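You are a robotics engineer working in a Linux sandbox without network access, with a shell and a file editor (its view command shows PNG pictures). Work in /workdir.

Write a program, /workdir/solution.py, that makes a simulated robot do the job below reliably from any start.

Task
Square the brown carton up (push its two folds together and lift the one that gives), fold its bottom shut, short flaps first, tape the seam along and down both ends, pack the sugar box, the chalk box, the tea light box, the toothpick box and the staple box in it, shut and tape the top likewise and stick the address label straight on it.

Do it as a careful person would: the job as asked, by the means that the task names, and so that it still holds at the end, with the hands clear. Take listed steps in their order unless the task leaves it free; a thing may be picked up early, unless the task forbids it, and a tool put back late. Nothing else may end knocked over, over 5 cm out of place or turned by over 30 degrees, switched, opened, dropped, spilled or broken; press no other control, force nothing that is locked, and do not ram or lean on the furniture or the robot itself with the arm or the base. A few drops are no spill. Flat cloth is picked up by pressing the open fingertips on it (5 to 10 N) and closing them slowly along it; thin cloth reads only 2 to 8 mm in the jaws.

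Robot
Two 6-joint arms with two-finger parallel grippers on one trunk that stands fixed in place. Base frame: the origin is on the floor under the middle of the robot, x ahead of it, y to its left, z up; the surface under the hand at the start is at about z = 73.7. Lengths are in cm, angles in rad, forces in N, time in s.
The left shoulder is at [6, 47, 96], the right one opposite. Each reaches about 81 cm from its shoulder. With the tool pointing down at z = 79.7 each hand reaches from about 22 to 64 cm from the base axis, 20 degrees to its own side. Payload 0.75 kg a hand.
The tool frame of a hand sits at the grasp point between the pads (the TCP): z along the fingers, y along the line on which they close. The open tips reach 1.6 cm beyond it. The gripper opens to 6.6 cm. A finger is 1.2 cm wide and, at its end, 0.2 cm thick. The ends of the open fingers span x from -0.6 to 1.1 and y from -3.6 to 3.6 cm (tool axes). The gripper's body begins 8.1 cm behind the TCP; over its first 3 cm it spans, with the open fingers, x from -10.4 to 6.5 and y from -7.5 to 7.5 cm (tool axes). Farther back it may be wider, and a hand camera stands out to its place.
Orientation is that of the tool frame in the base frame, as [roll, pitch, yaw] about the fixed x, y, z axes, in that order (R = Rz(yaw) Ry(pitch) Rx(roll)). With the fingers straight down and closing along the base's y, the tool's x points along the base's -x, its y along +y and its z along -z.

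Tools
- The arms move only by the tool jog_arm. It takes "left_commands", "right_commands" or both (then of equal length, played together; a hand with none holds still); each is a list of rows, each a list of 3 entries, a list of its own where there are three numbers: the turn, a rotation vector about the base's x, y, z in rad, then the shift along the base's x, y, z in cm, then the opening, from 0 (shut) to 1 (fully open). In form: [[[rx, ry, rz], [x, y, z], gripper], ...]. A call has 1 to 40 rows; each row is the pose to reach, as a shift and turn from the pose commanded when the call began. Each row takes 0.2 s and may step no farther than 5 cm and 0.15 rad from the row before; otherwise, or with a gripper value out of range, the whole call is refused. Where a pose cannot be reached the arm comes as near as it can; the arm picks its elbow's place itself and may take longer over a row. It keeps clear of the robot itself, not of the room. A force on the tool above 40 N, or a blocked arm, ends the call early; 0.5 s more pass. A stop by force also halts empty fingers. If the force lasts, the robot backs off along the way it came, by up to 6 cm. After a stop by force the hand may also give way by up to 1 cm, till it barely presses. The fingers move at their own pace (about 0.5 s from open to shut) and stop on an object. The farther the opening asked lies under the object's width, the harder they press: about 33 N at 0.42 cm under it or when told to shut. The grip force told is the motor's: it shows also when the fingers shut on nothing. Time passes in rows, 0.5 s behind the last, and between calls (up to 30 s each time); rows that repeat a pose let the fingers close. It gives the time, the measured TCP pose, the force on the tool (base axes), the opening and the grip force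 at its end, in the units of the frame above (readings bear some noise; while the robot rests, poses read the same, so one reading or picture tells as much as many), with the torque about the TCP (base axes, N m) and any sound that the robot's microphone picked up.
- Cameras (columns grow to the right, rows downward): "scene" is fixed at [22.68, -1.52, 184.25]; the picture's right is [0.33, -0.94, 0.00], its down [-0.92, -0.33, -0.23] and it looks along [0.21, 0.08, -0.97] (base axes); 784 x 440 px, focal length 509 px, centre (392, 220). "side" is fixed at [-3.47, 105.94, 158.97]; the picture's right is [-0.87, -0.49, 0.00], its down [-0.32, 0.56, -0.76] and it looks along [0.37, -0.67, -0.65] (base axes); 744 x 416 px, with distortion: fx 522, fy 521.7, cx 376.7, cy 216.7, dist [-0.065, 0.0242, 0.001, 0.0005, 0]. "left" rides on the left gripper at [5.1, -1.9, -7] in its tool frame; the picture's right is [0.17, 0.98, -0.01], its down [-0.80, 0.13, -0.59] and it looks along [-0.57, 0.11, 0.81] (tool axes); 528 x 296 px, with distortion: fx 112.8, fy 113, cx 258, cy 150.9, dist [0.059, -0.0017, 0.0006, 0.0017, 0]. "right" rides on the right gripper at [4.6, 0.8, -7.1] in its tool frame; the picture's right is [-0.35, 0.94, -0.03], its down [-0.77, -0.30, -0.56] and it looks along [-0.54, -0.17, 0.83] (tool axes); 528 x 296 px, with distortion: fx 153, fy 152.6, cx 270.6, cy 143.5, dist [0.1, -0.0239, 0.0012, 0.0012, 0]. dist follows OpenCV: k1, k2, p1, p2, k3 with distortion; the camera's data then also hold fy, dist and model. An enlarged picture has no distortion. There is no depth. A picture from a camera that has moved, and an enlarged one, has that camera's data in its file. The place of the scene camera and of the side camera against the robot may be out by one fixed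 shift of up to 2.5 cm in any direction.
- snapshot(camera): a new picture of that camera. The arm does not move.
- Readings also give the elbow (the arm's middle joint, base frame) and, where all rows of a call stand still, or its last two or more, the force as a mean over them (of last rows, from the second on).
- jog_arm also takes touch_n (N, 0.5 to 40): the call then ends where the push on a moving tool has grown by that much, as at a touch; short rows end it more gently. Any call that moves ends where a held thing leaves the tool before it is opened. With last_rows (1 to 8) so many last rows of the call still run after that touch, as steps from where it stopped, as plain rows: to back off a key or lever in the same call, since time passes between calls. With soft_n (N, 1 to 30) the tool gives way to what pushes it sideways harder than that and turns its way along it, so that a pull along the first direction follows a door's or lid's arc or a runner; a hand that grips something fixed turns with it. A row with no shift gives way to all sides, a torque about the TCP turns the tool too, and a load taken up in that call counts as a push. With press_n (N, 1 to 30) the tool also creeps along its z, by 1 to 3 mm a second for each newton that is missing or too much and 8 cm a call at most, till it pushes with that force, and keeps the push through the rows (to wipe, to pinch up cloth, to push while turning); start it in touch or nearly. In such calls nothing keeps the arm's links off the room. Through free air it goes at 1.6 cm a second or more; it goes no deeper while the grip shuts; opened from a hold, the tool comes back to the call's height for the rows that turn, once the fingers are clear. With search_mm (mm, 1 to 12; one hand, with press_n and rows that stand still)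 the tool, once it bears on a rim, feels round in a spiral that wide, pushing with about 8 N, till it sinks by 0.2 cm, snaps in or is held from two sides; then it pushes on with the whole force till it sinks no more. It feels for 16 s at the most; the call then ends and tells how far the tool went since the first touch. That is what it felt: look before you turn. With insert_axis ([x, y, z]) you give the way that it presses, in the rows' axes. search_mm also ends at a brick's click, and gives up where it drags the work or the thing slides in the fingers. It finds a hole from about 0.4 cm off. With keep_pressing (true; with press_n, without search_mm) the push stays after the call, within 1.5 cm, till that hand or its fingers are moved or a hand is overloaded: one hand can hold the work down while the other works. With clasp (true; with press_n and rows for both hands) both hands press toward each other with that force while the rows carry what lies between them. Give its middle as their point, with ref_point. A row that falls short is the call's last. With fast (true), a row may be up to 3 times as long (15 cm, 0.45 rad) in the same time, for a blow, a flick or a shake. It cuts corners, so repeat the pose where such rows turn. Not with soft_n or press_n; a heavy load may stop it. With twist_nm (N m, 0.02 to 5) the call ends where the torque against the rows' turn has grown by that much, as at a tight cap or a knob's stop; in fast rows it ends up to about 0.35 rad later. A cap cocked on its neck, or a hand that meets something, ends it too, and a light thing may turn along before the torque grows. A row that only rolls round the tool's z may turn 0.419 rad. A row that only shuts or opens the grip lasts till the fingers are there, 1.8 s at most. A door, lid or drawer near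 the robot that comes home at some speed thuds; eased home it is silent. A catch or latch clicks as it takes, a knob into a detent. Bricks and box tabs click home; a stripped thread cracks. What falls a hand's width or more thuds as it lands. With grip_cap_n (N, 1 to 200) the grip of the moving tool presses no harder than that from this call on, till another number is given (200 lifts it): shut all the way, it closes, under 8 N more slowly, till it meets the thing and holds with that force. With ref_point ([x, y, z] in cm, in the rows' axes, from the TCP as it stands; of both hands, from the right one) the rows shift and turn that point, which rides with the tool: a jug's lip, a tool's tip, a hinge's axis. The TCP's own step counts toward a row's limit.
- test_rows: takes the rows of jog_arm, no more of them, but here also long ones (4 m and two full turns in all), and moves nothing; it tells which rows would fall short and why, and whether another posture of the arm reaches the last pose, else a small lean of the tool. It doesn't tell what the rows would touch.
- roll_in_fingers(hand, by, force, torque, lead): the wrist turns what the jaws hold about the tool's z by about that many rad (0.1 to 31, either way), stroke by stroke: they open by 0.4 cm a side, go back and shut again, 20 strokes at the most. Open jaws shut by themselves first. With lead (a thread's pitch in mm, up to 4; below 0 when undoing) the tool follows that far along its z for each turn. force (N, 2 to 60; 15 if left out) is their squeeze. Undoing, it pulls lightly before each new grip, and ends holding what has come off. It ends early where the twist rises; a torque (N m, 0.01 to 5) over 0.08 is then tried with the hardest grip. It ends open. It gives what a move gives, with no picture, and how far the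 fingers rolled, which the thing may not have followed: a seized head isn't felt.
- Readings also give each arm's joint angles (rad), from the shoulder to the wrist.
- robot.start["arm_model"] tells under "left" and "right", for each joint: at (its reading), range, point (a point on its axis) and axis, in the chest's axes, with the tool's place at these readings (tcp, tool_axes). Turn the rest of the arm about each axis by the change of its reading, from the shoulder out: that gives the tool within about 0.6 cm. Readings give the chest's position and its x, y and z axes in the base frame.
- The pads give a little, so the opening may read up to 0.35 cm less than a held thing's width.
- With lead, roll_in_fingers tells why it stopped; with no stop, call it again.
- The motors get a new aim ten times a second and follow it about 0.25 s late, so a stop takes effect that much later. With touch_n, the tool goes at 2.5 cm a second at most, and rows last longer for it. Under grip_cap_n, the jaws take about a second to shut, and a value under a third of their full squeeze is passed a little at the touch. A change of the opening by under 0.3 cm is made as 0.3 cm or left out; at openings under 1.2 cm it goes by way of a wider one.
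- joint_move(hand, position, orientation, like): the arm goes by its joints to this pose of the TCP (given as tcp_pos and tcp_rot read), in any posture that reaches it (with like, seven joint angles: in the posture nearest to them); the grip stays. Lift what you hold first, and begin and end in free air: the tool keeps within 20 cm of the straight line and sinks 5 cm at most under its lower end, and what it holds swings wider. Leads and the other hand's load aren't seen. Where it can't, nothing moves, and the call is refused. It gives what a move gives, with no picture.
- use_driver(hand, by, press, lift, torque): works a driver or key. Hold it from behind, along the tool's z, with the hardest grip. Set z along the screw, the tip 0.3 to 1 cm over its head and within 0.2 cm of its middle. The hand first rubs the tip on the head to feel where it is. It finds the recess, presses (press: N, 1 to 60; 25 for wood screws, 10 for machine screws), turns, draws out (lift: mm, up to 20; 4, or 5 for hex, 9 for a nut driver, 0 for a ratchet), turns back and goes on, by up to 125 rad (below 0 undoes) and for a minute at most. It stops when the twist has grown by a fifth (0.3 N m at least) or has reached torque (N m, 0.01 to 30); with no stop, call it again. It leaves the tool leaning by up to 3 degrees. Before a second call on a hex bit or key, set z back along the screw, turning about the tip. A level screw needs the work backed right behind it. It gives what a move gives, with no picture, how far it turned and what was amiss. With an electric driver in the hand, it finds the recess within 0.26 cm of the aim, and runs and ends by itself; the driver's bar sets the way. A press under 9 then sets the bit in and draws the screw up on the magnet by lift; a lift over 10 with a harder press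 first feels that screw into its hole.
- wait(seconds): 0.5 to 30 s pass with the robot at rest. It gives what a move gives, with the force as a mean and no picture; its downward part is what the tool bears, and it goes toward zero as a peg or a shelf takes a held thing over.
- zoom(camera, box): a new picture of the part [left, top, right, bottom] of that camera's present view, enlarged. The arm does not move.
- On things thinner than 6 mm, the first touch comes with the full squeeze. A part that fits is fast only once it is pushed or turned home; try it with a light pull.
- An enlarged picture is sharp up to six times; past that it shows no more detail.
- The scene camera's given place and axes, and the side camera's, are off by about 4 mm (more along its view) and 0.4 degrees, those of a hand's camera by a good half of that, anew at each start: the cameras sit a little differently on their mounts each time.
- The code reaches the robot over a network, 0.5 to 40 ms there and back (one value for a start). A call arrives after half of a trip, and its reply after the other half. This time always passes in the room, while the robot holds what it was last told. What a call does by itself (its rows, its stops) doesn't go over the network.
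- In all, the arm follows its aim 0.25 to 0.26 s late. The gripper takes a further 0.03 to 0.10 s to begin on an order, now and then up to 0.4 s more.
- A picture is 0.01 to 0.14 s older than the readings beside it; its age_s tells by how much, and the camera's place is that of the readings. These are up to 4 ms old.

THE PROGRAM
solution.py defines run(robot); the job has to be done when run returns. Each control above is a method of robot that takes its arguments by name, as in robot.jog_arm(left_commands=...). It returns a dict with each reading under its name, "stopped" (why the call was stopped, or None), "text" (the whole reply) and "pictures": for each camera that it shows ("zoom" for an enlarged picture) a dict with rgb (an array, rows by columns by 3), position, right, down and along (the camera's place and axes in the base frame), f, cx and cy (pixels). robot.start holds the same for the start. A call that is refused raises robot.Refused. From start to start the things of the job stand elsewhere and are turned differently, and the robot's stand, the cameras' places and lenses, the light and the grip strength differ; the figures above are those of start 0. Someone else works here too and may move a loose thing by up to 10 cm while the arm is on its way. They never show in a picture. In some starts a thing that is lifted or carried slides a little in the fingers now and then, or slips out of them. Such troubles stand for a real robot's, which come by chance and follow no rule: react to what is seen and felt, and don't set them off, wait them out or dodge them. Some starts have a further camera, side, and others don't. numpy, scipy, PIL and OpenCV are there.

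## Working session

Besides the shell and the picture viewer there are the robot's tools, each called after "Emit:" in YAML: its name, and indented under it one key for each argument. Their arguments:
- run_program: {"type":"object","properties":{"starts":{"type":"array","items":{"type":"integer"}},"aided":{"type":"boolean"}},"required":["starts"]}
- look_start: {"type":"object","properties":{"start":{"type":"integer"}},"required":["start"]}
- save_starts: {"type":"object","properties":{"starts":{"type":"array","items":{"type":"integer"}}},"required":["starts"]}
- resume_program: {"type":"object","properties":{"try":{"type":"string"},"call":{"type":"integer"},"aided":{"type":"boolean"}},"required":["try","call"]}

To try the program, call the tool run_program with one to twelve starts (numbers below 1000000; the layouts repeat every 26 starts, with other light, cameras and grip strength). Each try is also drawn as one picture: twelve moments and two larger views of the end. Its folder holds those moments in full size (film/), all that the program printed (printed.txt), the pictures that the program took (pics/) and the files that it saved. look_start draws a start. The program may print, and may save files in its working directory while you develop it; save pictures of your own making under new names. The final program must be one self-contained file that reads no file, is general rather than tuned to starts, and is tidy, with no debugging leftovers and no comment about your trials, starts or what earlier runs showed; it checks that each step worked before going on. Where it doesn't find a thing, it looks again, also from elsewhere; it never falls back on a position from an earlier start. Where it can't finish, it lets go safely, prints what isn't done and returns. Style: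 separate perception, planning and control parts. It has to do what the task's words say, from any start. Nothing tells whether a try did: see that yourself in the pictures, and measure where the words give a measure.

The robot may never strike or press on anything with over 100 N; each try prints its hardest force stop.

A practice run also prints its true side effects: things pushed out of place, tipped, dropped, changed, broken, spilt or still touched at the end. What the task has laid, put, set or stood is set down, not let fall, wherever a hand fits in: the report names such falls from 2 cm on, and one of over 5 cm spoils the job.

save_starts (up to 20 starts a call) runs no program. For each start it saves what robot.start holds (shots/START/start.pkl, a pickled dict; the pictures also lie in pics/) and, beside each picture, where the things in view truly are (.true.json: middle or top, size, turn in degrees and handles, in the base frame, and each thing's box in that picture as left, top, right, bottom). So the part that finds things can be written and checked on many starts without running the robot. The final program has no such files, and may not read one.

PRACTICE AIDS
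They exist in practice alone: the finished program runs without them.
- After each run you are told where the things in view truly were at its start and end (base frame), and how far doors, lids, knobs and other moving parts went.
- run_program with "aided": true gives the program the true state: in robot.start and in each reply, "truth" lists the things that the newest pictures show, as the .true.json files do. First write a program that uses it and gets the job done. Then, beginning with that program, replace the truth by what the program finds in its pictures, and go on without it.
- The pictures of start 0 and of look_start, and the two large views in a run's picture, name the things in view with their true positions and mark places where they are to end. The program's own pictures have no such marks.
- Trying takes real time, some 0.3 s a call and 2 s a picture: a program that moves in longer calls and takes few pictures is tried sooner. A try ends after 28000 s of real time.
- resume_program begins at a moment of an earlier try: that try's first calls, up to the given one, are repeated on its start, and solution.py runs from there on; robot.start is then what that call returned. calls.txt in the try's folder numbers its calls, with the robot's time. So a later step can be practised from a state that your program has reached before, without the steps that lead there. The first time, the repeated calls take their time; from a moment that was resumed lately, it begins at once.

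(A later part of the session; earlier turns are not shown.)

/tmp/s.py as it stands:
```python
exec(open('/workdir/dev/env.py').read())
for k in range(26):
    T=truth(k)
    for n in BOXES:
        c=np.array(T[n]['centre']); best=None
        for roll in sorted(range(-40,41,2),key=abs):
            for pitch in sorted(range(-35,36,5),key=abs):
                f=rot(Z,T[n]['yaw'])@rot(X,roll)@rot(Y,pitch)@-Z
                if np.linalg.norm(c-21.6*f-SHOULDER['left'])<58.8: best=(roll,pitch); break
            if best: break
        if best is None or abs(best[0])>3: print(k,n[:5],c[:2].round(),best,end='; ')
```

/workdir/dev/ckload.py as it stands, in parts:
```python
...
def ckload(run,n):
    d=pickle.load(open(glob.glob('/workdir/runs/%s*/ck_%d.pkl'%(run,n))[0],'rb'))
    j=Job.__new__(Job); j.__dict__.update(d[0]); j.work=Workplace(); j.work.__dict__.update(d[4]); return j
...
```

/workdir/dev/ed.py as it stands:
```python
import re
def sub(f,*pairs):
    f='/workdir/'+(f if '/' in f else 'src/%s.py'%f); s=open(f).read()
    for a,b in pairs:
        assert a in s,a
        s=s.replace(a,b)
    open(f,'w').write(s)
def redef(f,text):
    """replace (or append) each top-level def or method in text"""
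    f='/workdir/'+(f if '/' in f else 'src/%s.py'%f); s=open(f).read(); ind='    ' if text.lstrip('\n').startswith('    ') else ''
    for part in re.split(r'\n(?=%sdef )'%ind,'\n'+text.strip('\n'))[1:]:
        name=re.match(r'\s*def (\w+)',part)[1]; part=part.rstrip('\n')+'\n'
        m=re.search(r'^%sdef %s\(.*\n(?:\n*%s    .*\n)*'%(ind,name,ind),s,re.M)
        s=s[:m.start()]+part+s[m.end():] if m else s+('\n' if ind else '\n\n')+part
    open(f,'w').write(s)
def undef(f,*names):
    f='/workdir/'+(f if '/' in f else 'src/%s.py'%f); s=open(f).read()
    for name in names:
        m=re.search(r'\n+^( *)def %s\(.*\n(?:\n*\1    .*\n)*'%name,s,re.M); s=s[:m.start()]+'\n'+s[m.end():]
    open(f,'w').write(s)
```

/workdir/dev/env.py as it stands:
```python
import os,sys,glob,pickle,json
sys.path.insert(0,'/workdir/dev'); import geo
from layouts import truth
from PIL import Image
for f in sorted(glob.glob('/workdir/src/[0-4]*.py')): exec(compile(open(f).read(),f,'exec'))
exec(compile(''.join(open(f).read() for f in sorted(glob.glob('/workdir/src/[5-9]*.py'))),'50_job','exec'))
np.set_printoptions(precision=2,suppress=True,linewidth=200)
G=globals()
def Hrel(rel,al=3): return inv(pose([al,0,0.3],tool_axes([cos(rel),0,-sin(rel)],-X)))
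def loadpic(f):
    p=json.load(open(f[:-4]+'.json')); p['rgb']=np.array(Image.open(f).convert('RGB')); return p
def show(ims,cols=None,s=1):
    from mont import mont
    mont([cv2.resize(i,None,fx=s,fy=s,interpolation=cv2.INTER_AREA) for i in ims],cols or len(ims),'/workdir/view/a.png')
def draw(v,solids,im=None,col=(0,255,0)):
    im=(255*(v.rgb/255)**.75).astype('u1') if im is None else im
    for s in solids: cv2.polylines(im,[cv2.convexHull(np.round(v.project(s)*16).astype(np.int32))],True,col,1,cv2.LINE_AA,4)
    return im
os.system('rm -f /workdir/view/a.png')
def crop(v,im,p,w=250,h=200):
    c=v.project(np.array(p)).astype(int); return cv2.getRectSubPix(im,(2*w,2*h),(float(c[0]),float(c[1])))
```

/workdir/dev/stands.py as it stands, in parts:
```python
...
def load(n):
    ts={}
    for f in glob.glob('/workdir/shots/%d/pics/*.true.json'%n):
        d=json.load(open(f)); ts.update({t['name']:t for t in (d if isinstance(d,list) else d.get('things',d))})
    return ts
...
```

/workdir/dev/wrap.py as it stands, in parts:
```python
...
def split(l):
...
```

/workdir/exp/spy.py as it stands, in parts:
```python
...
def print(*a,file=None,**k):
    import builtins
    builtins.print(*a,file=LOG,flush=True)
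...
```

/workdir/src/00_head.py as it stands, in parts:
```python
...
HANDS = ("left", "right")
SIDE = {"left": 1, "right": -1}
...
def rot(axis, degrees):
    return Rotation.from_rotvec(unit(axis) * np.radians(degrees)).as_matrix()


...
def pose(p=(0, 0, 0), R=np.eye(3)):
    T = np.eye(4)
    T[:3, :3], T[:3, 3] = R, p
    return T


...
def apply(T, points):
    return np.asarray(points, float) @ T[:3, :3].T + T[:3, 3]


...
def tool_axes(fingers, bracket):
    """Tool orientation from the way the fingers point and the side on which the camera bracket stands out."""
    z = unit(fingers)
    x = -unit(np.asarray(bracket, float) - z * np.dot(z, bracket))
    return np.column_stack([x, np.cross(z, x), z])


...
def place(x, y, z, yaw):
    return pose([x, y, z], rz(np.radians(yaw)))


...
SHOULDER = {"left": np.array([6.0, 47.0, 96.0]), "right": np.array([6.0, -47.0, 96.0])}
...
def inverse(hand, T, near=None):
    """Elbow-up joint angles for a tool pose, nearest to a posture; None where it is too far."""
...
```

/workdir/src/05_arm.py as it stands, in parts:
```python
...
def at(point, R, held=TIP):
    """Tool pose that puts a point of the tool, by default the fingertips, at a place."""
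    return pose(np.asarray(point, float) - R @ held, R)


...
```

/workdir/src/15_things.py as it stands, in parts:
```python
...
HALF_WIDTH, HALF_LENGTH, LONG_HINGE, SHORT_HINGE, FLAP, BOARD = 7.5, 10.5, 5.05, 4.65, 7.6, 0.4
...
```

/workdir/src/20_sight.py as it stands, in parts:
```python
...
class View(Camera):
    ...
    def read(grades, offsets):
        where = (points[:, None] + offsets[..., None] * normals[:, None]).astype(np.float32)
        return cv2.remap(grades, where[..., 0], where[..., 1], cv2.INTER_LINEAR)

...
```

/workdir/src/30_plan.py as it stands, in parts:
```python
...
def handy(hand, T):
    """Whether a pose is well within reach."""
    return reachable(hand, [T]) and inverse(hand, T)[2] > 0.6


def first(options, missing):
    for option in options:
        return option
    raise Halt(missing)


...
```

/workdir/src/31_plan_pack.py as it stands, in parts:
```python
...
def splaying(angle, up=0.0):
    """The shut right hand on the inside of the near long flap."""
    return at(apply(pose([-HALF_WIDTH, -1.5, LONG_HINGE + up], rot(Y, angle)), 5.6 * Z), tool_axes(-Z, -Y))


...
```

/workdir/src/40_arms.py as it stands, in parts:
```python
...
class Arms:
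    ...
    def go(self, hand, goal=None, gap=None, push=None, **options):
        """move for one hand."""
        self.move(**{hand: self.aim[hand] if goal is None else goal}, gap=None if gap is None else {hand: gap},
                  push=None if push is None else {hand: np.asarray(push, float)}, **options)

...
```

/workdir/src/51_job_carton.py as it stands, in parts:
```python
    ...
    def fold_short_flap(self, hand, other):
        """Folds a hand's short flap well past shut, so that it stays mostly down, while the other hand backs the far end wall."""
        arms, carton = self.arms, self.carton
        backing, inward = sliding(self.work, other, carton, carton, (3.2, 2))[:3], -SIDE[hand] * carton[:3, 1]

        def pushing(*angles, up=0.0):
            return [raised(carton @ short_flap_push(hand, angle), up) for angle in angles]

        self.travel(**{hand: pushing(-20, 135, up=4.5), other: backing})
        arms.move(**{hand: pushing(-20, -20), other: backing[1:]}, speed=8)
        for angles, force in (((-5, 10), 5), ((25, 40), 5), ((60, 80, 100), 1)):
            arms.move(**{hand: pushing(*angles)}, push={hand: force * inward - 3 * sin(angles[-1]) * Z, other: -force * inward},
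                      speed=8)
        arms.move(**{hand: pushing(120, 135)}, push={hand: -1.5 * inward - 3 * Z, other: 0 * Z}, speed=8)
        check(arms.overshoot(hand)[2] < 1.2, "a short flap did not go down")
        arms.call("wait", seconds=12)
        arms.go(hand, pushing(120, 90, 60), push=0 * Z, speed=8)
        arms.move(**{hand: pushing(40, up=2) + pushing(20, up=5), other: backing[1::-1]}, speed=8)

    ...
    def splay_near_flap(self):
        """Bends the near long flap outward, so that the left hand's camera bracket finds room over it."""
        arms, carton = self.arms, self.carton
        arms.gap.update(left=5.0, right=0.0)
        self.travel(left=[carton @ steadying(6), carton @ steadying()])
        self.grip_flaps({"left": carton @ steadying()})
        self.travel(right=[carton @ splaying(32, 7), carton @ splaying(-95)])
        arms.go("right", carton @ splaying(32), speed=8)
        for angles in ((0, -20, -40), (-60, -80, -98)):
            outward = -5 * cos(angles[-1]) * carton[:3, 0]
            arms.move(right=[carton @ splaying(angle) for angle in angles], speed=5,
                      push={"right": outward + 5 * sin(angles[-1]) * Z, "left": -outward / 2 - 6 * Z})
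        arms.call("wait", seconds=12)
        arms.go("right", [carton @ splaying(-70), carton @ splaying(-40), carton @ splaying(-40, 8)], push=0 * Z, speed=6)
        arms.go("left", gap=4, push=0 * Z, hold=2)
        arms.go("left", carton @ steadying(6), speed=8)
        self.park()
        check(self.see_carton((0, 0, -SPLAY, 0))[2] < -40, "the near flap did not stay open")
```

```bash
cd /workdir && cat src/31_plan_pack.py src/54_job_pack.py src/05_arm.py; cat dev/dry2.py | head -80; cat dev/ckload.py
```

```text
# Where each box is set in the carton (x, y, height of its underside), and how far off its middle it is held.
# The first two are then pushed to the ends and the others are stacked between them, clear of the short flaps' sweep.
PACKING = {"toothpick box": (-0.7, 2.0, -4.3, 0), "tea light box": (-0.7, -2.0, -4.3, 0), "sugar box": (-0.7, 0, -4.4, 0),
           "chalk box": (-0.4, 0, -0.8, 0), "staple box": (1.6, 0, 1.4, 1.5)}
BOX_WEIGHT, SHOVE, SPLAY = 1.5, 5.7, 58


def splaying(angle, up=0.0):
    """The shut right hand on the inside of the near long flap."""
    return at(apply(pose([-HALF_WIDTH, -1.5, LONG_HINGE + up], rot(Y, angle)), 5.6 * Z), tool_axes(-Z, -Y))


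def steadying(up=0.0):
    """The left hand holding the far long flap from above."""
    return pose([HALF_WIDTH, 2, LONG_HINGE + up], rot(Y, 4)) @ at([BOARD / 2, 0, 5.0], tool_axes([0, -cos(70), -sin(70)], -Y))


def packed(name):
    """A box's pose in the carton as it is let go."""
    x, y, underside, _ = PACKING[name]
    return place(x, y, underside + BOXES[name][0][2] / 2, 180)


def way_in(tool):
    """The left hand's path from over the open flaps down to a pose in the carton."""
    x, R = tool[0, 3], tool[:3, :3]
    return [pose([x - 0.7, 1.5, 18.5], rot(X, -14) @ R), pose([x - 0.7, 0, 7.5], R), raised(tool, 2), tool]


def shoving(side):
    """The left hand's path down beside a box in the carton's middle and, with the fingers opened there, toward that end."""
    return [at([-0.7, side * y, z], tool_axes(-Z, -X))
            for y, z in ((1.8, 0.8), (-1.9, 0.8), (-1.9, -2.9), (0, -2.9), (1.5, -2.9), (0, -2))]


def lifted(tool):
    """The left hand straight over a pose, as high as the carton's flaps if it can."""
    return next((raised(tool, up) for up in (18, 14, 10, 5) if reachable("left", [tool, raised(tool, up)])), tool)


def tipping(work, name, hold):
    """The left hand's path with a box that stands on a long side: down on a free spot, to a grip at its top, over and away."""
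    (length, width, height), box, others = BOXES[name][0], work.boxes[name], work.solids(name, "table")
    shifts = sorted(product(range(-15, 16, 5), repeat=2), key=np.linalg.norm)
    for shift, yaw, side in product(shifts, range(0, 360, 30), (1, -1)):
        spot, edge, grip = place(*box[:2, 3] + shift, work.table, yaw), pose(side * height / 2 * Y), at((width - 1.6) * Z, DOWN)
        over = [spot @ edge @ pose(0.3 * Z, rot(X, -side * angle)) @ inv(edge) @ grip for angle in (26, 52)]
        away = pose(4.5 * side * spot[:3, 1] + 1.5 * Z) @ over[-1]
        path, bed = [raised(spot, height / 2) @ hold, spot @ grip, *over, away,
                     raised(away, 6)], [apply(spot, block(length / 2 + 2, 9, (0, 3)))]
        if work.bears(bed) and distance(lattice(bed), others) > 1 and reachable("left", path, margin=0.2) \
                and clearance(path, 5.0, others) > 1:
            return path
    raise Halt(f"there is no room to lay the {name} flat")

    # Packing

    def pack_box(self, name, hold):
        """Sets the held box in its place in the carton."""
        arms, work = self.arms, self.work
        path, side = [self.carton @ T for T in way_in(packed(name) @ hold)], np.sign(PACKING[name][1])
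        del work.boxes[name]
        arms.burden["left"] = (BOX_WEIGHT, TIP)
        arms.go("left", lifted(arms.aim["left"]), speed=10)
        self.travel(left=path, load=[apply(inv(hold), box_corners(name))])
        self.check_box(name)
        arms.go("left", path[1], speed=8)
        arms.settle("left")
        arms.go("left", path[2:], speed=5)
        self.check_box(name)
        arms.burden["left"] = (0.0, TIP)
        arms.go("left", gap=min(FULL_OPENING, BOXES[name][0][1] + 1.4), hold=2)
        if side:
            shove = [self.carton @ T for T in shoving(side)]
            arms.go("left", shove[0], speed=6)
            arms.go("left", shove[1], gap=0, hold=3, grip_cap_n=200)
            arms.go("left", shove[2:4], speed=4)
            for gap in (2.2, 4.4, FULL_OPENING):
                arms.go("left", gap=gap)
            arms.go("left", shove[4:], speed=3)
        arms.go("left", path[1::-1] if side else path[2::-1], speed=8, grip_cap_n=200)
        self.look_over_table()
        box = self.carton @ pose(side * SHOVE * Y) @ packed(name)
        check(any(box_showing(view, name, box) > 0.12 for view in self.views()), f"the {name} does not show in the carton")

    def fetch_box(self, name, waiting):
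        """Finds the carton and the waiting boxes, makes one lie flat where it can be taken from straight above, and packs it."""
        work, limits = self.work, {"pitches": (0,), "along": PACKING[name][3]}
        for _ in range(5):
            self.look_over_table()
            self.see_carton((0, 0, -SPLAY, 0))
            self.seek_boxes(waiting)
            if next(box_grasps(work, name, **limits), None) is None:
                self.set_box_aside(name, work.carton)
                continue
            hold = self.take_box(name, **limits)
            if self.arms.opening("left") > BOXES[name][0][1] - 0.5:
                return self.pack_box(name, hold)
            self.lay_flat(name, hold)
        raise Halt(f"the {name} cannot be taken from above")

    def pack(self):
        for index, name in enumerate(PACKING):
            self.persist(lambda: self.fetch_box(name, list(PACKING)[index:]), tries=5)


TIP = np.array([0.25, 0.0, 1.6])
FULL_OPENING = 6.6
JOINT_STIFFNESS = np.array([72.0, 360.0, 400.0, 100.0, 150.0, 60.0])  # N m / rad
JOINT_SAG = np.array([0.0, 2.75, 1.9, 10.0, 2.5, 15.0]) * 1e-3  # rad / N m of the arm's own weight
JOINT_DRAG = np.array([2.5, 1.5, 2.0, 2.5, 3.0, 2.0]) * 1e-3  # rad
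JOINT_DRAG_UNDER_LOAD = np.array([0.0, 1.6, 1.6, 0.0, 0.0, 0.0]) * 1e-3  # rad / N m


def at(point, R, held=TIP):
    """Tool pose that puts a point of the tool, by default the fingertips, at a place."""
    return pose(np.asarray(point, float) - R @ held, R)


def joint_torques(hand, q, push=0 * Z, contact=TIP, burden=(0.0, TIP)):
    """The torques with which the joints bear the arm itself, and a burden and a push."""
    T, elbow, wrist = forward(hand, q)
    shoulder, forearm = SHOULDER[hand], rz(q[0]) @ ry(q[1] + q[2] - np.pi / 2)
    axes = np.array([Z, forearm[:, 1], forearm[:, 1], forearm[:, 0], (forearm @ rx(q[3]))[:, 1], T[:3, 2]])
    pivots = np.array([shoulder, shoulder, elbow, wrist, wrist, wrist])

    def torques(point, force, last=5):
        return np.sum(np.cross(point - pivots, force) * axes, axis=1) / 100 * (np.arange(6) <= last)

    own = (torques((shoulder + elbow) / 2, 7.8 * Z, 1) + torques((elbow + wrist) / 2, 6.9 * Z, 2)
           + torques(apply(T, [-1, 0, -12]), 9.8 * Z))
    return own, torques(apply(T, contact), push) + torques(apply(T, burden[1]), burden[0] * Z)


def shoulder_torque(hand, q, burden):
    return abs(sum(joint_torques(hand, q, burden=burden))[1])
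"""dry2.py 'j.step();...' k... : runs job steps on a fake robot"""
exec(open('/workdir/dev/env.py').read()); exec(open('/workdir/dev/work.py').read())
import traceback,types
class Fake:
    Refused=Exception
    def __init__(s):
        s.T=both(parked); s.q=both(lambda h:inverse(h,s.T[h])); s.g=both(lambda h:6.6); s.n=0; s.t=0; s.warn={}; s.start=s.read()
    def read(s):
        r=dict(text='',stopped=None,clock=s.t)
        for h in HANDS: r.update({h+'_tcp_pos':s.T[h][:3,3],h+'_tcp_rot':Rotation.from_matrix(s.T[h][:3,:3]).as_euler('xyz'),h+'_joint angles':np.insert(s.q[h]*MIRROR[h],2,0),h+'_opening':s.g[h],h+'_force':[0,0,30]})
        return r
    def joint_move(s,hand,position,orientation,like): s.T[hand]=pose(position,Rotation.from_euler('xyz',orientation).as_matrix()); return s.read()
    def wait(s,seconds): s.t+=seconds; return s.read()
    def jog_arm(s,**k):
        s.n+=1; who=[f.name for f in traceback.extract_stack() if '50_' in f.filename and f.name not in('travel','<lambda>','<genexpr>')][-1:]
        for h in HANDS:
            O=s.T[h]
            for r,p,g in k.get(h+'_commands',[]):
                T=pose(O[:3,3]+p,Rotation.from_rotvec(r).as_matrix()@O[:3,:3]); assert travel_time(s.T[h],T,5,8.59)<=1,('row too long',s.q[h],inverse(h,T,s.q[h]))
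                q=inverse(h,T,s.q[h]); m=np.minimum(q-JOINT_LOW,JOINT_HIGH-q)
                if m.min()<0.02: s.warn[(*who,h[0],'j%d'%m.argmin())]=round(m.min(),2)
                tq=shoulder_torque(h,q,j.arms.burden[h])
                if tq>10.7: s.warn[(*who,h[0],'tq')]=max(round(tq,1),s.warn.get((*who,h[0],'tq'),0))
                if q[2]<0.42: s.warn[(*who,h[0],'elbow')]=min(round(q[2],2),s.warn.get((*who,h[0],'elbow'),9))
                if np.abs(q-s.q[h]).max()>0.5: s.warn[(*who,h[0],'jump#%d'%s.n)]=(s.q[h][3:],q[3:])
                c=distance(lattice(arm_solids(h,q,6.6*g)[:-2],3),[PLATFORM]+j.work.sign+j.work.feeder)
                if c<0.3: s.warn[(*who,h[0],'hit')]=min(round(c,1),s.warn.get((*who,h[0],'hit'),9))
                s.T[h],s.q[h],s.g[h]=T,q,g*6.6
        s.t+=0.5+0.2*max(len(k.get(h+'_commands',[])) for h in HANDS); return s.read()
class NoSight:
    def __init__(s,*a): pass
    def __getattr__(s,n): return lambda *a,**k:s
Sight=NoSight; check=lambda *a:None
fit_carton=lambda v,g,shape,sp:(g,[0]*len(sp)); fit_arm=lambda *a:(np.zeros(6),pose(),pose()); find_box=lambda v,n,*a:j.work.boxes[n]
Job.flat_unmoved=lambda s:True; Job.survey=lambda s:s.park()
_r,_g=raking,gun_slide
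def raking(w,n): p=_r(w,n); w.boxes[n]=pose((p[4]-p[1])[:3,3]*[.85,.85,0])@w.boxes[n]; return p
def gun_slide(w,F):
    p=_g(w,F)
    if p: print('%s%.0f'%('hb'[int(p[1][2,3]>F[2,3]+2)],apart(p[0],p[-1])),end=' '); w.gun=F
    return p
if os.path.exists('/workdir/dev/dry_more.py'): exec(open('/workdir/dev/dry_more.py').read())
for k in map(int,sys.argv[2:]):
    r=Fake(); j=Job(r); j.work,j.flat=workplace(k); j.gun_home=j.work.gun
    try: exec(sys.argv[1])
    except Exception: print('FAIL',[(f.name,f.lineno) for f in traceback.extract_tb(sys.exc_info()[2])][2:8],traceback.format_exc().strip().split("\n")[-1])
    print(k,r.n,'calls %ds'%r.t,*['%s=%s'%('/'.join(a),b) for a,b in r.warn.items()])
exec(open('/workdir/dev/env.py').read())
def ckload(run,n):
    d=pickle.load(open(glob.glob('/workdir/runs/%s*/ck_%d.pkl'%(run,n))[0],'rb'))
    j=Job.__new__(Job); j.__dict__.update(d[0]); j.work=Workplace(); j.work.__dict__.update(d[4]); return j
def pview(run,n=None):
    f=sorted(glob.glob('/workdir/runs/%s*/p%s.pkl'%(run,'*' if n is None else '%04d'%n)))[-1]; d=pickle.load(open(f,'rb')); v=View(*d[:3]); v.d=d
    return v.hide(d[6]) if d[2] is not None else v
```

```bash
cd /workdir && sed -n 95,192p src/00_head.py
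```

```text
def heading(direction):
    return np.degrees(np.arctan2(direction[1], direction[0]))


def wrap(degrees, period=360):
    return (degrees + period / 2) % period - period / 2


def block(x, y, z):
    """Corners of a block; a single number stands for a span from minus to plus that number."""
    x, y, z = (span if np.ndim(span) else (-span, span) for span in (x, y, z))
    return np.array([[a, b, c] for a in x for b in y for c in z], float)


def moved(T, solids):
    return [apply(T, solid) for solid in solids]


def drum(centre, radius, z):
    return np.array([[centre[0] + radius * cos(a), centre[1] + radius * sin(a), c] for a in range(0, 360, 15) for c in z])


# ====================================================================================================
# The arms
# ====================================================================================================

SHOULDER = {"left": np.array([6.0, 47.0, 96.0]), "right": np.array([6.0, -47.0, 96.0])}
MIRROR = {"left": np.array([-1, 1, 1, -1, 1, -1]), "right": np.ones(6)}
UPPER_ARM, FOREARM, HAND_LENGTH = np.array([5.955, 0.0, 30.0]), 30.0, 19.97
JOINT_LOW = np.array([-3.054, -1.815, 0.035, -3.054, -1.832, -3.054])
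JOINT_HIGH = np.array([3.054, 1.221, 3.106, 3.054, 2.199, 3.054])
FLANGE = np.array([[0.0, 0, 1], [0, 1, 0], [-1, 0, 0]])


def rx(a):
    return np.array([[1, 0, 0], [0, np.cos(a), -np.sin(a)], [0, np.sin(a), np.cos(a)]])


def ry(a):
    return np.array([[np.cos(a), 0, np.sin(a)], [0, 1, 0], [-np.sin(a), 0, np.cos(a)]])


def rz(a):
    return np.array([[np.cos(a), -np.sin(a), 0], [np.sin(a), np.cos(a), 0], [0, 0, 1]])


def forward(hand, q):
    """Tool pose, elbow and wrist for six joint angles (signs as on the right arm)."""
    elbow = SHOULDER[hand] + rz(q[0]) @ ry(q[1]) @ UPPER_ARM
    R = rz(q[0]) @ ry(q[1] + q[2] - np.pi / 2)
    wrist = elbow + R[:, 0] * FOREARM
    R = R @ rx(q[3]) @ ry(q[4]) @ rx(q[5])
    return pose(wrist + R[:, 0] * HAND_LENGTH, R @ FLANGE), elbow, wrist


def inverse(hand, T, near=None):
    """Elbow-up joint angles for a tool pose, nearest to a posture; None where it is too far."""
    d = T[:3, 3] - T[:3, 2] * HAND_LENGTH - SHOULDER[hand]
    span, upper = np.linalg.norm(d), np.linalg.norm(UPPER_ARM)
    if not 5 < span < upper + FOREARM:
        return None
    rise = np.arctan2(d[2], np.hypot(d[0], d[1]))
    at_shoulder = np.arccos((upper ** 2 + span ** 2 - FOREARM ** 2) / (2 * upper * span))
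    at_wrist = np.arccos((FOREARM ** 2 + span ** 2 - upper ** 2) / (2 * FOREARM * span))
    q0, q1 = np.arctan2(d[1], d[0]), np.arctan2(UPPER_ARM[2], UPPER_ARM[0]) - rise - at_shoulder
    pitch = at_wrist - rise
    W = (rz(q0) @ ry(pitch)).T @ T[:3, :3] @ FLANGE.T
    q3, q4, q5 = np.arctan2(W[1, 0], -W[2, 0]), np.arccos(np.clip(W[0, 0], -1, 1)), np.arctan2(W[0, 1], W[0, 2])
    q = np.array([q0, q1, pitch - q1 + np.pi / 2, q3, q4, q5])
    if near is None:
        return q
    both = np.array([q, q * [1, 1, 1, 1, -1, 1] + [0, 0, 0, np.pi, 0, np.pi]])
    both = near + (both - near + np.pi) % (2 * np.pi) - np.pi
    return both[np.argmin(np.abs(both - near).sum(axis=1))]


def joint_margins(hand, poses, q):
    """The least room, in rad, that each joint keeps from its limits and from a straight elbow or wrist along a path."""
    least = np.full(6, np.inf)
    for T in poses:
        options = postures(hand, T)
        if not options:
            return -np.full(6, np.inf)
        q = q + (options[int(q[4] < 0)] - q + np.pi) % (2 * np.pi) - np.pi
        bends = [np.inf, np.inf, q[2] - 0.35, np.inf, min(abs(q[4]) - 0.1, 3 * abs(q[4]) - 0.45), np.inf]
        least = np.min([least, q - JOINT_LOW, JOINT_HIGH - q, bends], axis=0)
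    return least


def postures(hand, T):
    """The joint angles that give a tool pose, with the wrist bent either way."""
    q = inverse(hand, T)
    return [] if q is None else [q, (q * [1, 1, 1, 1, -1, 1] + [0, 0, 0, np.pi, 0, np.pi] + np.pi) % (2 * np.pi) - np.pi]


def best_margin(hand, poses):
    return max((joint_margins(hand, poses, q).min() for q in postures(hand, poses[0])), default=-np.inf)
```

```bash
cd /workdir && cat dev/dry_more.py dev/all.sh dev/work.py; sed -n 1,200p exp/m2.py; python3 - <<'P'
exec(open('/workdir/dev/ckload.py').read())
np.set_printoptions(precision=2,suppress=True,linewidth=200)
for f in sorted(glob.glob('/workdir/runs/13[89]*/ck_[5-7][0-9].pkl')):
    d=pickle.load(open(f,'rb'))
    A=d[1]
    print(f.split('/')[3], *[(apply(A['base'][h],[40,0,85])-[40,0,85], (apply(A['base'][h],SHOULDER[h])-SHOULDER[h])) for h in HANDS]) if isinstance(A,dict) and 'base' in A else print(type(A), [type(x) for x in d])
P
```

```text
_pf=Job.push_folds
Job.push_folds=lambda s,st,steps:(_pf(s,st,steps),-steps[-1][0]/25)[1]

fit_held_gun=lambda v,t,h:pose([1.1,0,0])@gun_grip(99)
def upright(j,foot=12.65):
    j.foot=foot; j.carton=j.work.bench('folding the bottom',foot); j.work.carton=moved(j.carton,carton_panels((50,85,50,85),foot>7))

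Job.look_over_table=lambda s:s.park()
Job.seek=lambda s,name,find:{'tape gun':s.work.gun,'label':s.work.label,**s.work.boxes}[name]
fit_lying_gun=lambda v,g:g; fit_label=lambda v,g:g
def whole(j):
    for f in list(STEPS.values())[1:]: f(j)
Arms.overshoot=lambda s,h:0*Z
Arms.heard=lambda s:'rip'
Job.spot_box=lambda s,n,v:s.work.boxes[n]
_tb=Job.take_box
def _tb2(s,n,**k):
    h=_tb(s,n,**k); s.arms.reading['left_opening']=6; return h
Job.take_box=_tb2
_mg=Job.move_gun
Job.move_gun=lambda s,*a:(print('LIFT%d'%len(a),end=' '),_mg(s,*a))[1]
tape_contrast=box_showing=lambda *a:1
Job.holds_gun=lambda s:s.gun_hold is not None
_sc,_pc=Job.slide_carton,Job.push_carton
_f=lambda T:'%.0f,%.0f,%.0f'%(*T[:2,3],heading(T[:3,0]))
Job.slide_carton=lambda s,g,f:(print('S'+_f(g),end=' '),_sc(s,g,f))[1]
Job.push_carton=lambda s,g:(print('P'+_f(g),end=' '),_pc(s,g))[1]
#!/bin/bash
# all.sh 'code' [starts...]
cd /workdir; code="$1"; shift; ks="${@:-$(seq 0 25) 131 110 33 86 36 38 92 41 48 49}"
echo $ks | tr ' ' '\n' | xargs -P2 -I{} python3 dev/dry2.py "$code" {} > /tmp/d1.txt 2>&1
sed -E 's/ [0-9]+ calls [0-9]+s//; s/jump#[0-9]+=\(array[^)]*\), array[^)]*\)\)/jump/g; s/  +/ /g; s/S41,6,53 //' /tmp/d1.txt | cut -c1-250 | uniq
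def workplace(k):
    f='/tmp/wp%d.pkl'%k
    if os.path.exists(f): d,F=pickle.load(open(f,'rb')); w=Workplace(); w.__dict__.update(d); return w,F
    t=truth(k); i=t['brown carton inside']; F=place(*apply(place(*i['top'],i['yaw']),[7.5,4.45,-7.85]),i['yaw']+90); w=Workplace(); w.table=z=F[2,3]
    w.boxes={n:place(*t[n]['centre'],t[n]['yaw']) for n in BOXES}; w.carton=[apply(F,FLAT_CARTON)]
    w.label=place(*t['address label']['centre'],t['address label']['yaw']+90); w.feeder=[apply(w.label,FEEDER)]
    v=View(loadpic(glob.glob('/workdir/shots/%d/pics/*scene.png'%k)[0]))
    w.top=outline_mask([PLAN[(cv2.morphologyEx((v.plan(v.colour['table']*(v.light>.85),z)>.5).astype('u1'),cv2.MORPH_OPEN,np.ones((15,15)))>0)&(PLAN[...,0]>21)]]); w.sign=find_sign(v,z,w.top>outline_mask([apply(T,box_corners(n)*1.8) for n,T in w.boxes.items()]))
    g=t.get('red tape gun'); w.gun=place(*g['handles'][0],g['yaw']) if g else find_gun(v,z)
    if w.gun is None: print('(no gun %d)'%k); w.gun=F@place(-5,-33,2.9,0)
    pickle.dump((w.__dict__,F),open(f,'wb')); return w,F
def steps(j,start=0):
    for n,f in list(STEPS.items())[start:]: f(j); ck(f.__name__)
    t=SPY.truth.get('address label'); keep(j.look_over_table(),'end')
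    if t: log('label',apply(inv(j.carton),t['centre']),wrap(t['yaw']-SPY.truth['brown carton']['yaw'],90),t['foot_top_z'])
def main(robot): steps(begin(robot)); legs()
138_start110 (array([ 0.28, -0.09,  0.32]), array([ 0.19, -0.08, -0.  ])) (array([-0.23,  0.07, -0.13]), array([-0.19,  0.08,  0.  ]))
138_start131 (array([-0.75,  0.01, -0.09]), array([-0.73,  0.05, -0.18])) (array([ 0.66, -0.06, -0.08]), array([ 0.73, -0.05,  0.18]))
138_start36 (array([-0.23, -0.43, -0.3 ]), array([-0.13, -0.43, -0.02])) (array([0.08, 0.47, 0.03]), array([0.13, 0.43, 0.02]))
138_start38 (array([0.01, 0.22, 0.35]), array([-0.05,  0.24,  0.1 ])) (array([ 0.12, -0.33, -0.24]), array([ 0.05, -0.24, -0.1 ]))
138_start41 (array([-0.04,  0.05,  0.2 ]), array([-0.08,  0.05,  0.05])) (array([-0.02, -0.04, -0.31]), array([ 0.08, -0.05, -0.05]))
138_start48 (array([-0.41,  0.2 , -0.6 ]), array([-0.41,  0.12, -0.25])) (array([ 0.33, -0.11,  0.03]), array([ 0.41, -0.12,  0.25]))
138_start49 (array([0.24, 0.33, 0.15]), array([0.29, 0.37, 0.11])) (array([-0.26, -0.34,  0.09]), array([-0.29, -0.37, -0.11]))
138_start59 (array([-0.18, -0.07, -0.2 ]), array([-0.13, -0.02, -0.24])) (array([ 0.22, -0.02,  0.31]), array([0.13, 0.02, 0.24]))
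138_start86 (array([ 0.11,  0.35, -0.02]), array([ 0.05,  0.33, -0.11])) (array([ 0.08, -0.3 ,  0.63]), array([-0.05, -0.33,  0.11]))
138_start92 (array([-0.47,  0.13,  0.27]), array([-0.58,  0.1 ,  0.02])) (array([ 0.52, -0.16, -0.44]), array([ 0.58, -0.1 , -0.02]))
139_start29 (array([-0.59,  0.25, -0.72]), array([-0.53,  0.21, -0.32])) (array([ 0.54, -0.17,  0.51]), array([ 0.53, -0.21,  0.32]))
139_start43 (array([-0.25, -0.12, -0.18]), array([-0.2 , -0.14,  0.07])) (array([ 0.16,  0.18, -0.06]), array([ 0.2 ,  0.14, -0.07]))
139_start49 (array([ 0.2 ,  0.17, -0.24]), array([0.29, 0.17, 0.06])) (array([-0.28, -0.22, -0.24]), array([-0.29, -0.17, -0.06]))
139_start64 (array([-0.35,  0.17, -0.09]), array([-0.38,  0.11,  0.08])) (array([ 0.43, -0.12,  0.03]), array([ 0.38, -0.11, -0.08]))
139_start67 (array([-0.18,  0.09,  0.05]), array([-0.26,  0.03,  0.04])) (array([ 0.14, -0.01, -0.33]), array([ 0.26, -0.03, -0.04]))
139_start92 (array([-0.56,  0.24,  0.27]), array([-0.68,  0.21,  0.03])) (array([ 0.66, -0.26, -0.3 ]), array([ 0.68, -0.21, -0.03]))
```

```bash
cd /workdir && python3 - <<'P'
exec(open('dev/ed.py').read())
sub('31_plan_pack',('''def splaying(angle, up=0.0):
    """The shut right hand on the inside of the near long flap."""
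    return at(apply(pose([-HALF_WIDTH, -1.5, LONG_HINGE + up], rot(Y, angle)), 5.6 * Z), tool_axes(-Z, -Y))
''','''def splaying(lean, angle, up=0.0):
    """The shut right hand on the inside of the near long flap. While it is over the carton, it leans back to reach farther."""
    return at(apply(pose([-HALF_WIDTH, -1.5, LONG_HINGE + up], rot(Y, angle)), 5.6 * Z),
              rot(Y, np.interp(angle, [-40, 0], [0, -lean])) @ tool_axes(-Z, -Y))


def splaying_lean(carton):
    return first((lean for lean in range(0, 25, 4) if handy("right", carton @ splaying(lean, 32, 7))),
                 "the near flap is out of reach")
'''))
sub('51_job_carton',('''        arms, carton = self.arms, self.carton
        arms.gap.update(left=5.0, right=0.0)
''','''        arms, carton, lean = self.arms, self.carton, splaying_lean(self.carton)

        def on_flap(*how):
            return carton @ splaying(lean, *how)

        arms.gap.update(left=5.0, right=0.0)
'''),('right=[carton @ splaying(32, 7), carton @ splaying(-95)]','right=[on_flap(32, 7), on_flap(-95)]'),
('arms.go("right", carton @ splaying(32), speed=8)','arms.go("right", on_flap(32), speed=8)'),
('[carton @ splaying(angle) for angle in angles]','[on_flap(angle) for angle in angles]'),
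('[carton @ splaying(-70), carton @ splaying(-40), carton @ splaying(-40, 8)]','[on_flap(-70), on_flap(-40), on_flap(-40, 8)]'))
P
cat >> dev/dry_more.py <<'P'
if os.environ.get('PERT'):
    _rng=np.random.default_rng(int(os.environ['PERT'])*1000+int(sys.argv[2]))
    fit_carton=lambda v,g,shape,sp:(pose(np.r_[_rng.normal(0,.25,2),0])@pose(g[:3,3],rot(Z,_rng.normal(0,.8))@g[:3,:3]),[0]*len(sp))
    _w=whole
    def whole(j):
        d=_rng.normal(0,1,3)*[.45,.3,.25]
        for h in HANDS: j.arms.base[h]=pose(SIDE[h]*d); j.arms.aim[h]=j.arms.pose(h)
        _w(j)
P
python3 - <<'P'
exec(open('/workdir/dev/env.py').read())
for x,y in ((38.2,.5),(39.7,1.6),(41.2,2.7),(42.2,3.7)):
    c=place(x,y,80,48); print(x,y,[ (l,None if inverse('right',c@splaying(l,32,7)) is None else inverse('right',c@splaying(l,32,7))[2].round(2)) for l in range(0,25,4)], splaying_lean(c))
P
for p in 1 2 3; do PERT=$p dev/all.sh 'whole(j)' 49 92 17 38; done
```

```text
38.2 0.5 [(0, np.float64(0.87)), (4, np.float64(0.99)), (8, np.float64(1.11)), (12, np.float64(1.21)), (16, np.float64(1.31)), (20, np.float64(1.4)), (24, np.float64(1.48))] 0
39.7 1.6 [(0, np.float64(0.68)), (4, np.float64(0.84)), (8, np.float64(0.98)), (12, np.float64(1.1)), (16, np.float64(1.2)), (20, np.float64(1.3)), (24, np.float64(1.39))] 0
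41.2 2.7 [(0, np.float64(0.3)), (4, np.float64(0.64)), (8, np.float64(0.82)), (12, np.float64(0.96)), (16, np.float64(1.08)), (20, np.float64(1.19)), (24, np.float64(1.29))] 4
42.2 3.7 [(0, None), (4, np.float64(0.36)), (8, np.float64(0.66)), (12, np.float64(0.84)), (16, np.float64(0.98)), (20, np.float64(1.1)), (24, np.float64(1.21))] 8
h3 P45,-7,47 S42,-4,48 P49,-12,49 S42,6,53 LIFT0 49 pack_box/l/tq=10.7
LIFT1 h7 P44,-7,47 P49,-10,48 LIFT0 h4 92 overbend/r/elbow=0.41 park/r/elbow=0.41 upend/r/jump pack_box/l/tq=10.8 lift_gun/r/tq=10.9
P47,-10,44 S41,-3,48 P49,-11,48 S43,6,53 h3 17 lift_gun/r/tq=10.8 pack_box/l/tq=10.8 peel_label/r/hit=0.2
P47,-8,46 S38,-0,48 S37,10,45 FAIL [('whole', 35), ('whole', 12), ('tape_top', 932), ('tape', 776), ('persist', 74), ('tape_seam', 768)] TypeError: 'NoneType' object is not subscriptable
38 pack_box/l/tq=10.8
h3 Trying again: the left hand cannot reach [43. 12. 98.].
Trying again: the left hand cannot reach [43. 12. 98.].
FAIL [('whole', 35), ('whole', 12), ('shut_bottom', 912), ('stand_up', 386), ('persist', 80), ('upend', 361)] Halt: the left hand cannot reach [43. 12. 98.]
49
P46,-7,47 S41,-3,48 P49,-11,50 S43,6,53 h4 17 lift_gun/r/tq=10.9 pack_box/l/tq=10.8 fold_short_flap/r/elbow=0.41 park/r/elbow=0.41
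LIFT1 h7 P47,-9,45 P51,-12,44 LIFT0 h4 92 overbend/r/elbow=0.41 park/r/elbow=0.41 upend/r/jump pack_box/l/tq=10.9 pack_box/l/elbow=0.4
P47,-9,45 S37,10,45 P56,-6,52 LIFT0 38 pack_box/l/tq=10.8 push_carton/l/jump roll/r/tq=10.8 tape_second_half/r/tq=10.8 slide_carton/r/elbow=0.4
h3 Trying again: the right hand cannot reach [ 43. -13. 98.].
Trying again: the right hand cannot reach [ 43. -13. 98.].
FAIL [('whole', 35), ('whole', 12), ('shut_bottom', 912), ('stand_up', 386), ('persist', 80), ('upend', 361)] Halt: the right hand cannot reach [ 43. -13. 98.]
49
Trying again: the right hand cannot reach [ 50. -11. 92.].
P47,-9,45 S41,-3,48 P50,-10,48 S43,6,53 h2 17 upend/r/elbow=0.41 fold_short_flap/r/elbow=0.41 park/r/elbow=0.41 lift_gun/r/tq=10.9 pack_box/l/tq=10.9 roll/r/tq=10.7
LIFT1 h7 P44,-8,45 P49,-11,48 LIFT0 h4 92 overbend/r/elbow=0.41 park/r/elbow=0.41 upend/r/jump pack_box/l/tq=10.7 lift_gun/r/tq=10.8
P45,-8,45 S38,-0,48 S37,10,45 P57,-8,52 LIFT0 38 pack_box/l/tq=10.7
```

```bash
cd /workdir && cat src/40_arms.py
```

```text
# ====================================================================================================
# Control
# ====================================================================================================


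class FellShort(Halt):
    """An arm could not take a commanded pose."""


class Arms:
    """Moves the hands to absolute poses, allowing for the errors, sag, friction and softness of the joints."""

    def __init__(self, robot):
        self.robot, self.reading = robot, robot.start
        self.aim, self.sent, self.drag, self.push, self.adrift = {}, {}, {}, {}, both(lambda _: 0.0)
        self.base, self.zero, self.mount = both(lambda _: pose()), both(lambda _: np.zeros(6)), both(lambda _: pose())
        self.trim, self.gap = both(lambda _: np.zeros(6)), both(lambda _: FULL_OPENING)
        self.burden, self.contact = both(lambda _: (0.0, TIP)), both(lambda _: TIP)
        for hand in HANDS:
            self.restart(hand)

    def restart(self, hand):
        """Commands the pose that the hand has, so that rows count from a known pose again."""
        self.sent[hand] = T = raised(self.as_read(hand), 0.5)
        try:
            self.call("joint_move", hand=hand, position=T[:3, 3].tolist(), like=list(self.reading[hand + "_joint angles"]),
                      orientation=Rotation.from_matrix(T[:3, :3]).as_euler("xyz").tolist())
        except Halt:
            self.sent[hand] = self.as_read(hand)
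        self.aim[hand], self.adrift[hand] = self.pose(hand), 0.0
        self.drag[hand], self.trim[hand], self.push[hand] = np.zeros(6), np.zeros(6), np.zeros(3)

    def call(self, control, **arguments):
        try:
            self.reading = getattr(self.robot, control)(**arguments)
        except self.robot.Refused as refusal:
            raise Halt(f"the robot refused a move ({refusal})") from refusal
        if self.reading["stopped"]:
            raise Halt(self.reading["stopped"].split(";")[0])

    def rows_played(self, rows):
        """How many rows of the last call were played: one that falls short is the last. A hand may stray a little by that."""
        short = re.search(r"(left|right) hand out of reach.*?row (\d+).*?short by ([\d.]+) cm and ([\d.]+) rad",
                          self.reading["text"])
        if short:
            self.adrift[short[1]] += 0.1 + float(short[3]) + 8 * float(short[4])
            if self.adrift[short[1]] < 1.2:
                return int(short[2])
        if "out of reach" in self.reading["text"]:
            raise FellShort("an arm fell short of its pose")
        return rows

    def as_read(self, hand):
        return pose(self.reading[hand + "_tcp_pos"], Rotation.from_euler("xyz", self.reading[hand + "_tcp_rot"]).as_matrix())

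    def joints(self, hand):
        return np.delete(self.reading[hand + "_joint angles"], 2) * MIRROR[hand] + self.zero[hand]

    def pose(self, hand):
        return self.base[hand] @ forward(hand, self.joints(hand))[0]

    def solve(self, hand, T, near):
        """The joint angles for a pose, or for the nearest one if it is a little too far."""
        own = inv(self.base[hand]) @ T
        span = apply(own, -HAND_LENGTH * Z) - SHOULDER[hand]
        q = inverse(hand, pose(-np.clip(np.linalg.norm(span) - 60.2, 0, 2) * unit(span)) @ own, near)
        if q is None:
            raise Halt(f"the {hand} hand cannot reach {T[:3, 3].round()}")
        return q

    def tip(self, hand):
        return apply(self.pose(hand), TIP)

    def opening(self, hand):
        return self.reading[hand + "_opening"]

    def force(self, hand):
        return np.array(self.reading[hand + "_force"])

    def overshoot(self, hand):
        """How far the hand's point of contact is from where it is aimed."""
        return apply(self.pose(hand), self.contact[hand]) - apply(self.aim[hand], self.contact[hand])

    def heard(self):
        return "".join(line for line in self.reading["text"].splitlines() if line.startswith("heard"))

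    def camera_correction(self, hand):
        return self.pose(hand) @ self.mount[hand] @ inv(self.as_read(hand))

    def solids(self):
        return [apply(self.base[hand], solid) for hand in HANDS
                for solid in arm_solids(hand, self.joints(hand), self.opening(hand))]

    def commands(self, hand, path, pushes):
        """The poses to command so that the hand follows a path and pushes with the given forces."""
        poses, before = [], self.solve(hand, self.aim[hand], self.joints(hand))
        for T, push in zip(path, pushes):
            q = self.solve(hand, T, before)
            own, extra = joint_torques(hand, q, push, self.contact[hand], self.burden[hand])
            band = JOINT_DRAG + JOINT_DRAG_UNDER_LOAD * np.abs(own + extra)
            self.drag[hand] = np.clip(self.drag[hand] + 2 * (q - before), -band, band)
            sent = q - self.zero[hand] + JOINT_SAG * own + extra / JOINT_STIFFNESS + self.drag[hand] + self.trim[hand]
            sent[4] = np.copysign(max(abs(sent[4]), 0.025), sent[4])  # a wrist that is quite straight has no definite roll
            poses.append(off_platform(forward(hand, sent)[0], round(max(self.gap[hand], self.opening(hand))), self.contact[hand]))
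            before = q
        return poses

    def follow(self, **routes):
        """Moves each of the arms through a list of postures."""
        rows = max(map(len, routes.values()))
        for hand in routes:
            self.trim[hand] = np.zeros(6)
        self.play({hand: ([self.base[hand] @ forward(hand, route[min(row, len(route) - 1)])[0] for row in range(rows)],
                          [0 * Z] * rows) for hand, route in routes.items()}, {})

    def move(self, left=None, right=None, gap=None, push=None, speed=15.0, turn=32.0, hold=0, **options):
        """Moves the hands together through a pose or a list of poses each.

        gap gives new finger openings in cm, push the forces that the fingertips build up on the way, both by hand.
        """
        gap, push = gap or {}, push or {}
        goals = {hand: [T] if isinstance(T, np.ndarray) else list(T) for hand, T in zip(HANDS, (left, right)) if T is not None}
        legs = max(map(len, goals.values()), default=1)
        for hand in (*gap, *push):
            goals.setdefault(hand, [self.aim[hand]] * legs)
        self.gap.update(gap)
        ramp = max([np.linalg.norm(push[hand] - self.push[hand]) / 3 for hand in push], default=0) / legs
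        paths = {hand: [self.aim[hand]] for hand in goals}
        for leg in range(legs):
            ends = {hand: (paths[hand][-1], goals[hand][leg]) for hand in goals}
            rows = int(np.ceil(max(1, ramp, *(travel_time(A, B, speed, turn) / 0.2 - 1e-6 for A, B in ends.values()))))
            for hand, (A, B) in ends.items():
                paths[hand] += [blend(A, B, (row + 1) / rows) for row in range(rows)]
        plans = {}
        for hand, path in paths.items():
            pushes = list(np.linspace(self.push[hand], push.get(hand, self.push[hand]), len(path)))
            plans[hand] = (path[1:] + path[-1:] * hold, pushes[1:] + pushes[-1:] * hold)
        self.play(plans, options)

    def play(self, plans, options):
        """Sends each hand's path and pushes in as few calls as may be."""
        rows = [{hand: self.sent[hand] for hand in plans}]
        for poses in zip(*(self.commands(hand, *plan) for hand, plan in plans.items())):
            ends = {hand: (rows[-1][hand], T) for hand, T in zip(plans, poses)}
            parts = int(max(travel_time(A, B, 4.8, 8.3) for A, B in ends.values())) + 1
            rows += [{hand: blend(A, B, (part + 1) / parts) for hand, (A, B) in ends.items()} for part in range(parts)]
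        for hand, (path, pushes) in plans.items():
            self.aim[hand], self.sent[hand], self.push[hand] = path[-1], rows[-1][hand], pushes[-1]
        try:
            while len(rows) > 1:
                origin, *batch = rows[:41]
                self.call("jog_arm", **options, **{
                    hand + "_commands": [[rotvec(row[hand] @ inv(origin[hand])).tolist(),
                                          (row[hand] - origin[hand])[:3, 3].tolist(),
                                          float(np.clip(self.gap[hand] / FULL_OPENING, 0,
                                                        1))] for row in batch] for hand in plans})
                rows = rows[self.rows_played(len(batch)):]
        except Halt:
            for hand in plans:
                self.restart(hand)
            raise

    def go(self, hand, goal=None, gap=None, push=None, **options):
        """move for one hand."""
        self.move(**{hand: self.aim[hand] if goal is None else goal}, gap=None if gap is None else {hand: gap},
                  push=None if push is None else {hand: np.asarray(push, float)}, **options)

    def shift(self, hand, by, **options):
        self.go(hand, pose(by) @ self.aim[hand], **options)

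    def bear(self, hand, force, deepest=2.5):
        """Lowers a hand till it bears on something with a force. False if it finds nothing so near."""
        while deepest > 0 and self.force(hand)[2] < force - 1:
            step = np.clip(0.05 * (force - self.force(hand)[2]), 0.15, 0.35)
            self.shift(hand, -step * Z)
            deepest -= step
        return deepest > 0

    def draw_in(self, hand):
        """Bends the elbow of an arm that is stretched too far to lift its burden."""
        route = [self.joints(hand)]
        while shoulder_torque(hand, route[-1], self.burden[hand]) > LIFTING_TORQUE:
            route.append(route[-1] + [0, 0, 0.03, 0, 0, 0])
        if route[1:]:
            self.follow(**{hand: route})

    def settle(self, *hands, within=0.2, tries=3):
        """Corrects the commands of hands in free air till they read what is aimed at."""
        for _ in range(tries):
            off = [hand for hand in hands if np.linalg.norm(self.tip(hand) - apply(self.aim[hand], TIP)) > within]
            if not off:
                return
            for hand in off:
                q = self.joints(hand)
                self.trim[hand] = self.trim[hand] + 0.8 * (self.solve(hand, self.aim[hand], q) - q)
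            self.move(**{hand: self.aim[hand] for hand in off})
```

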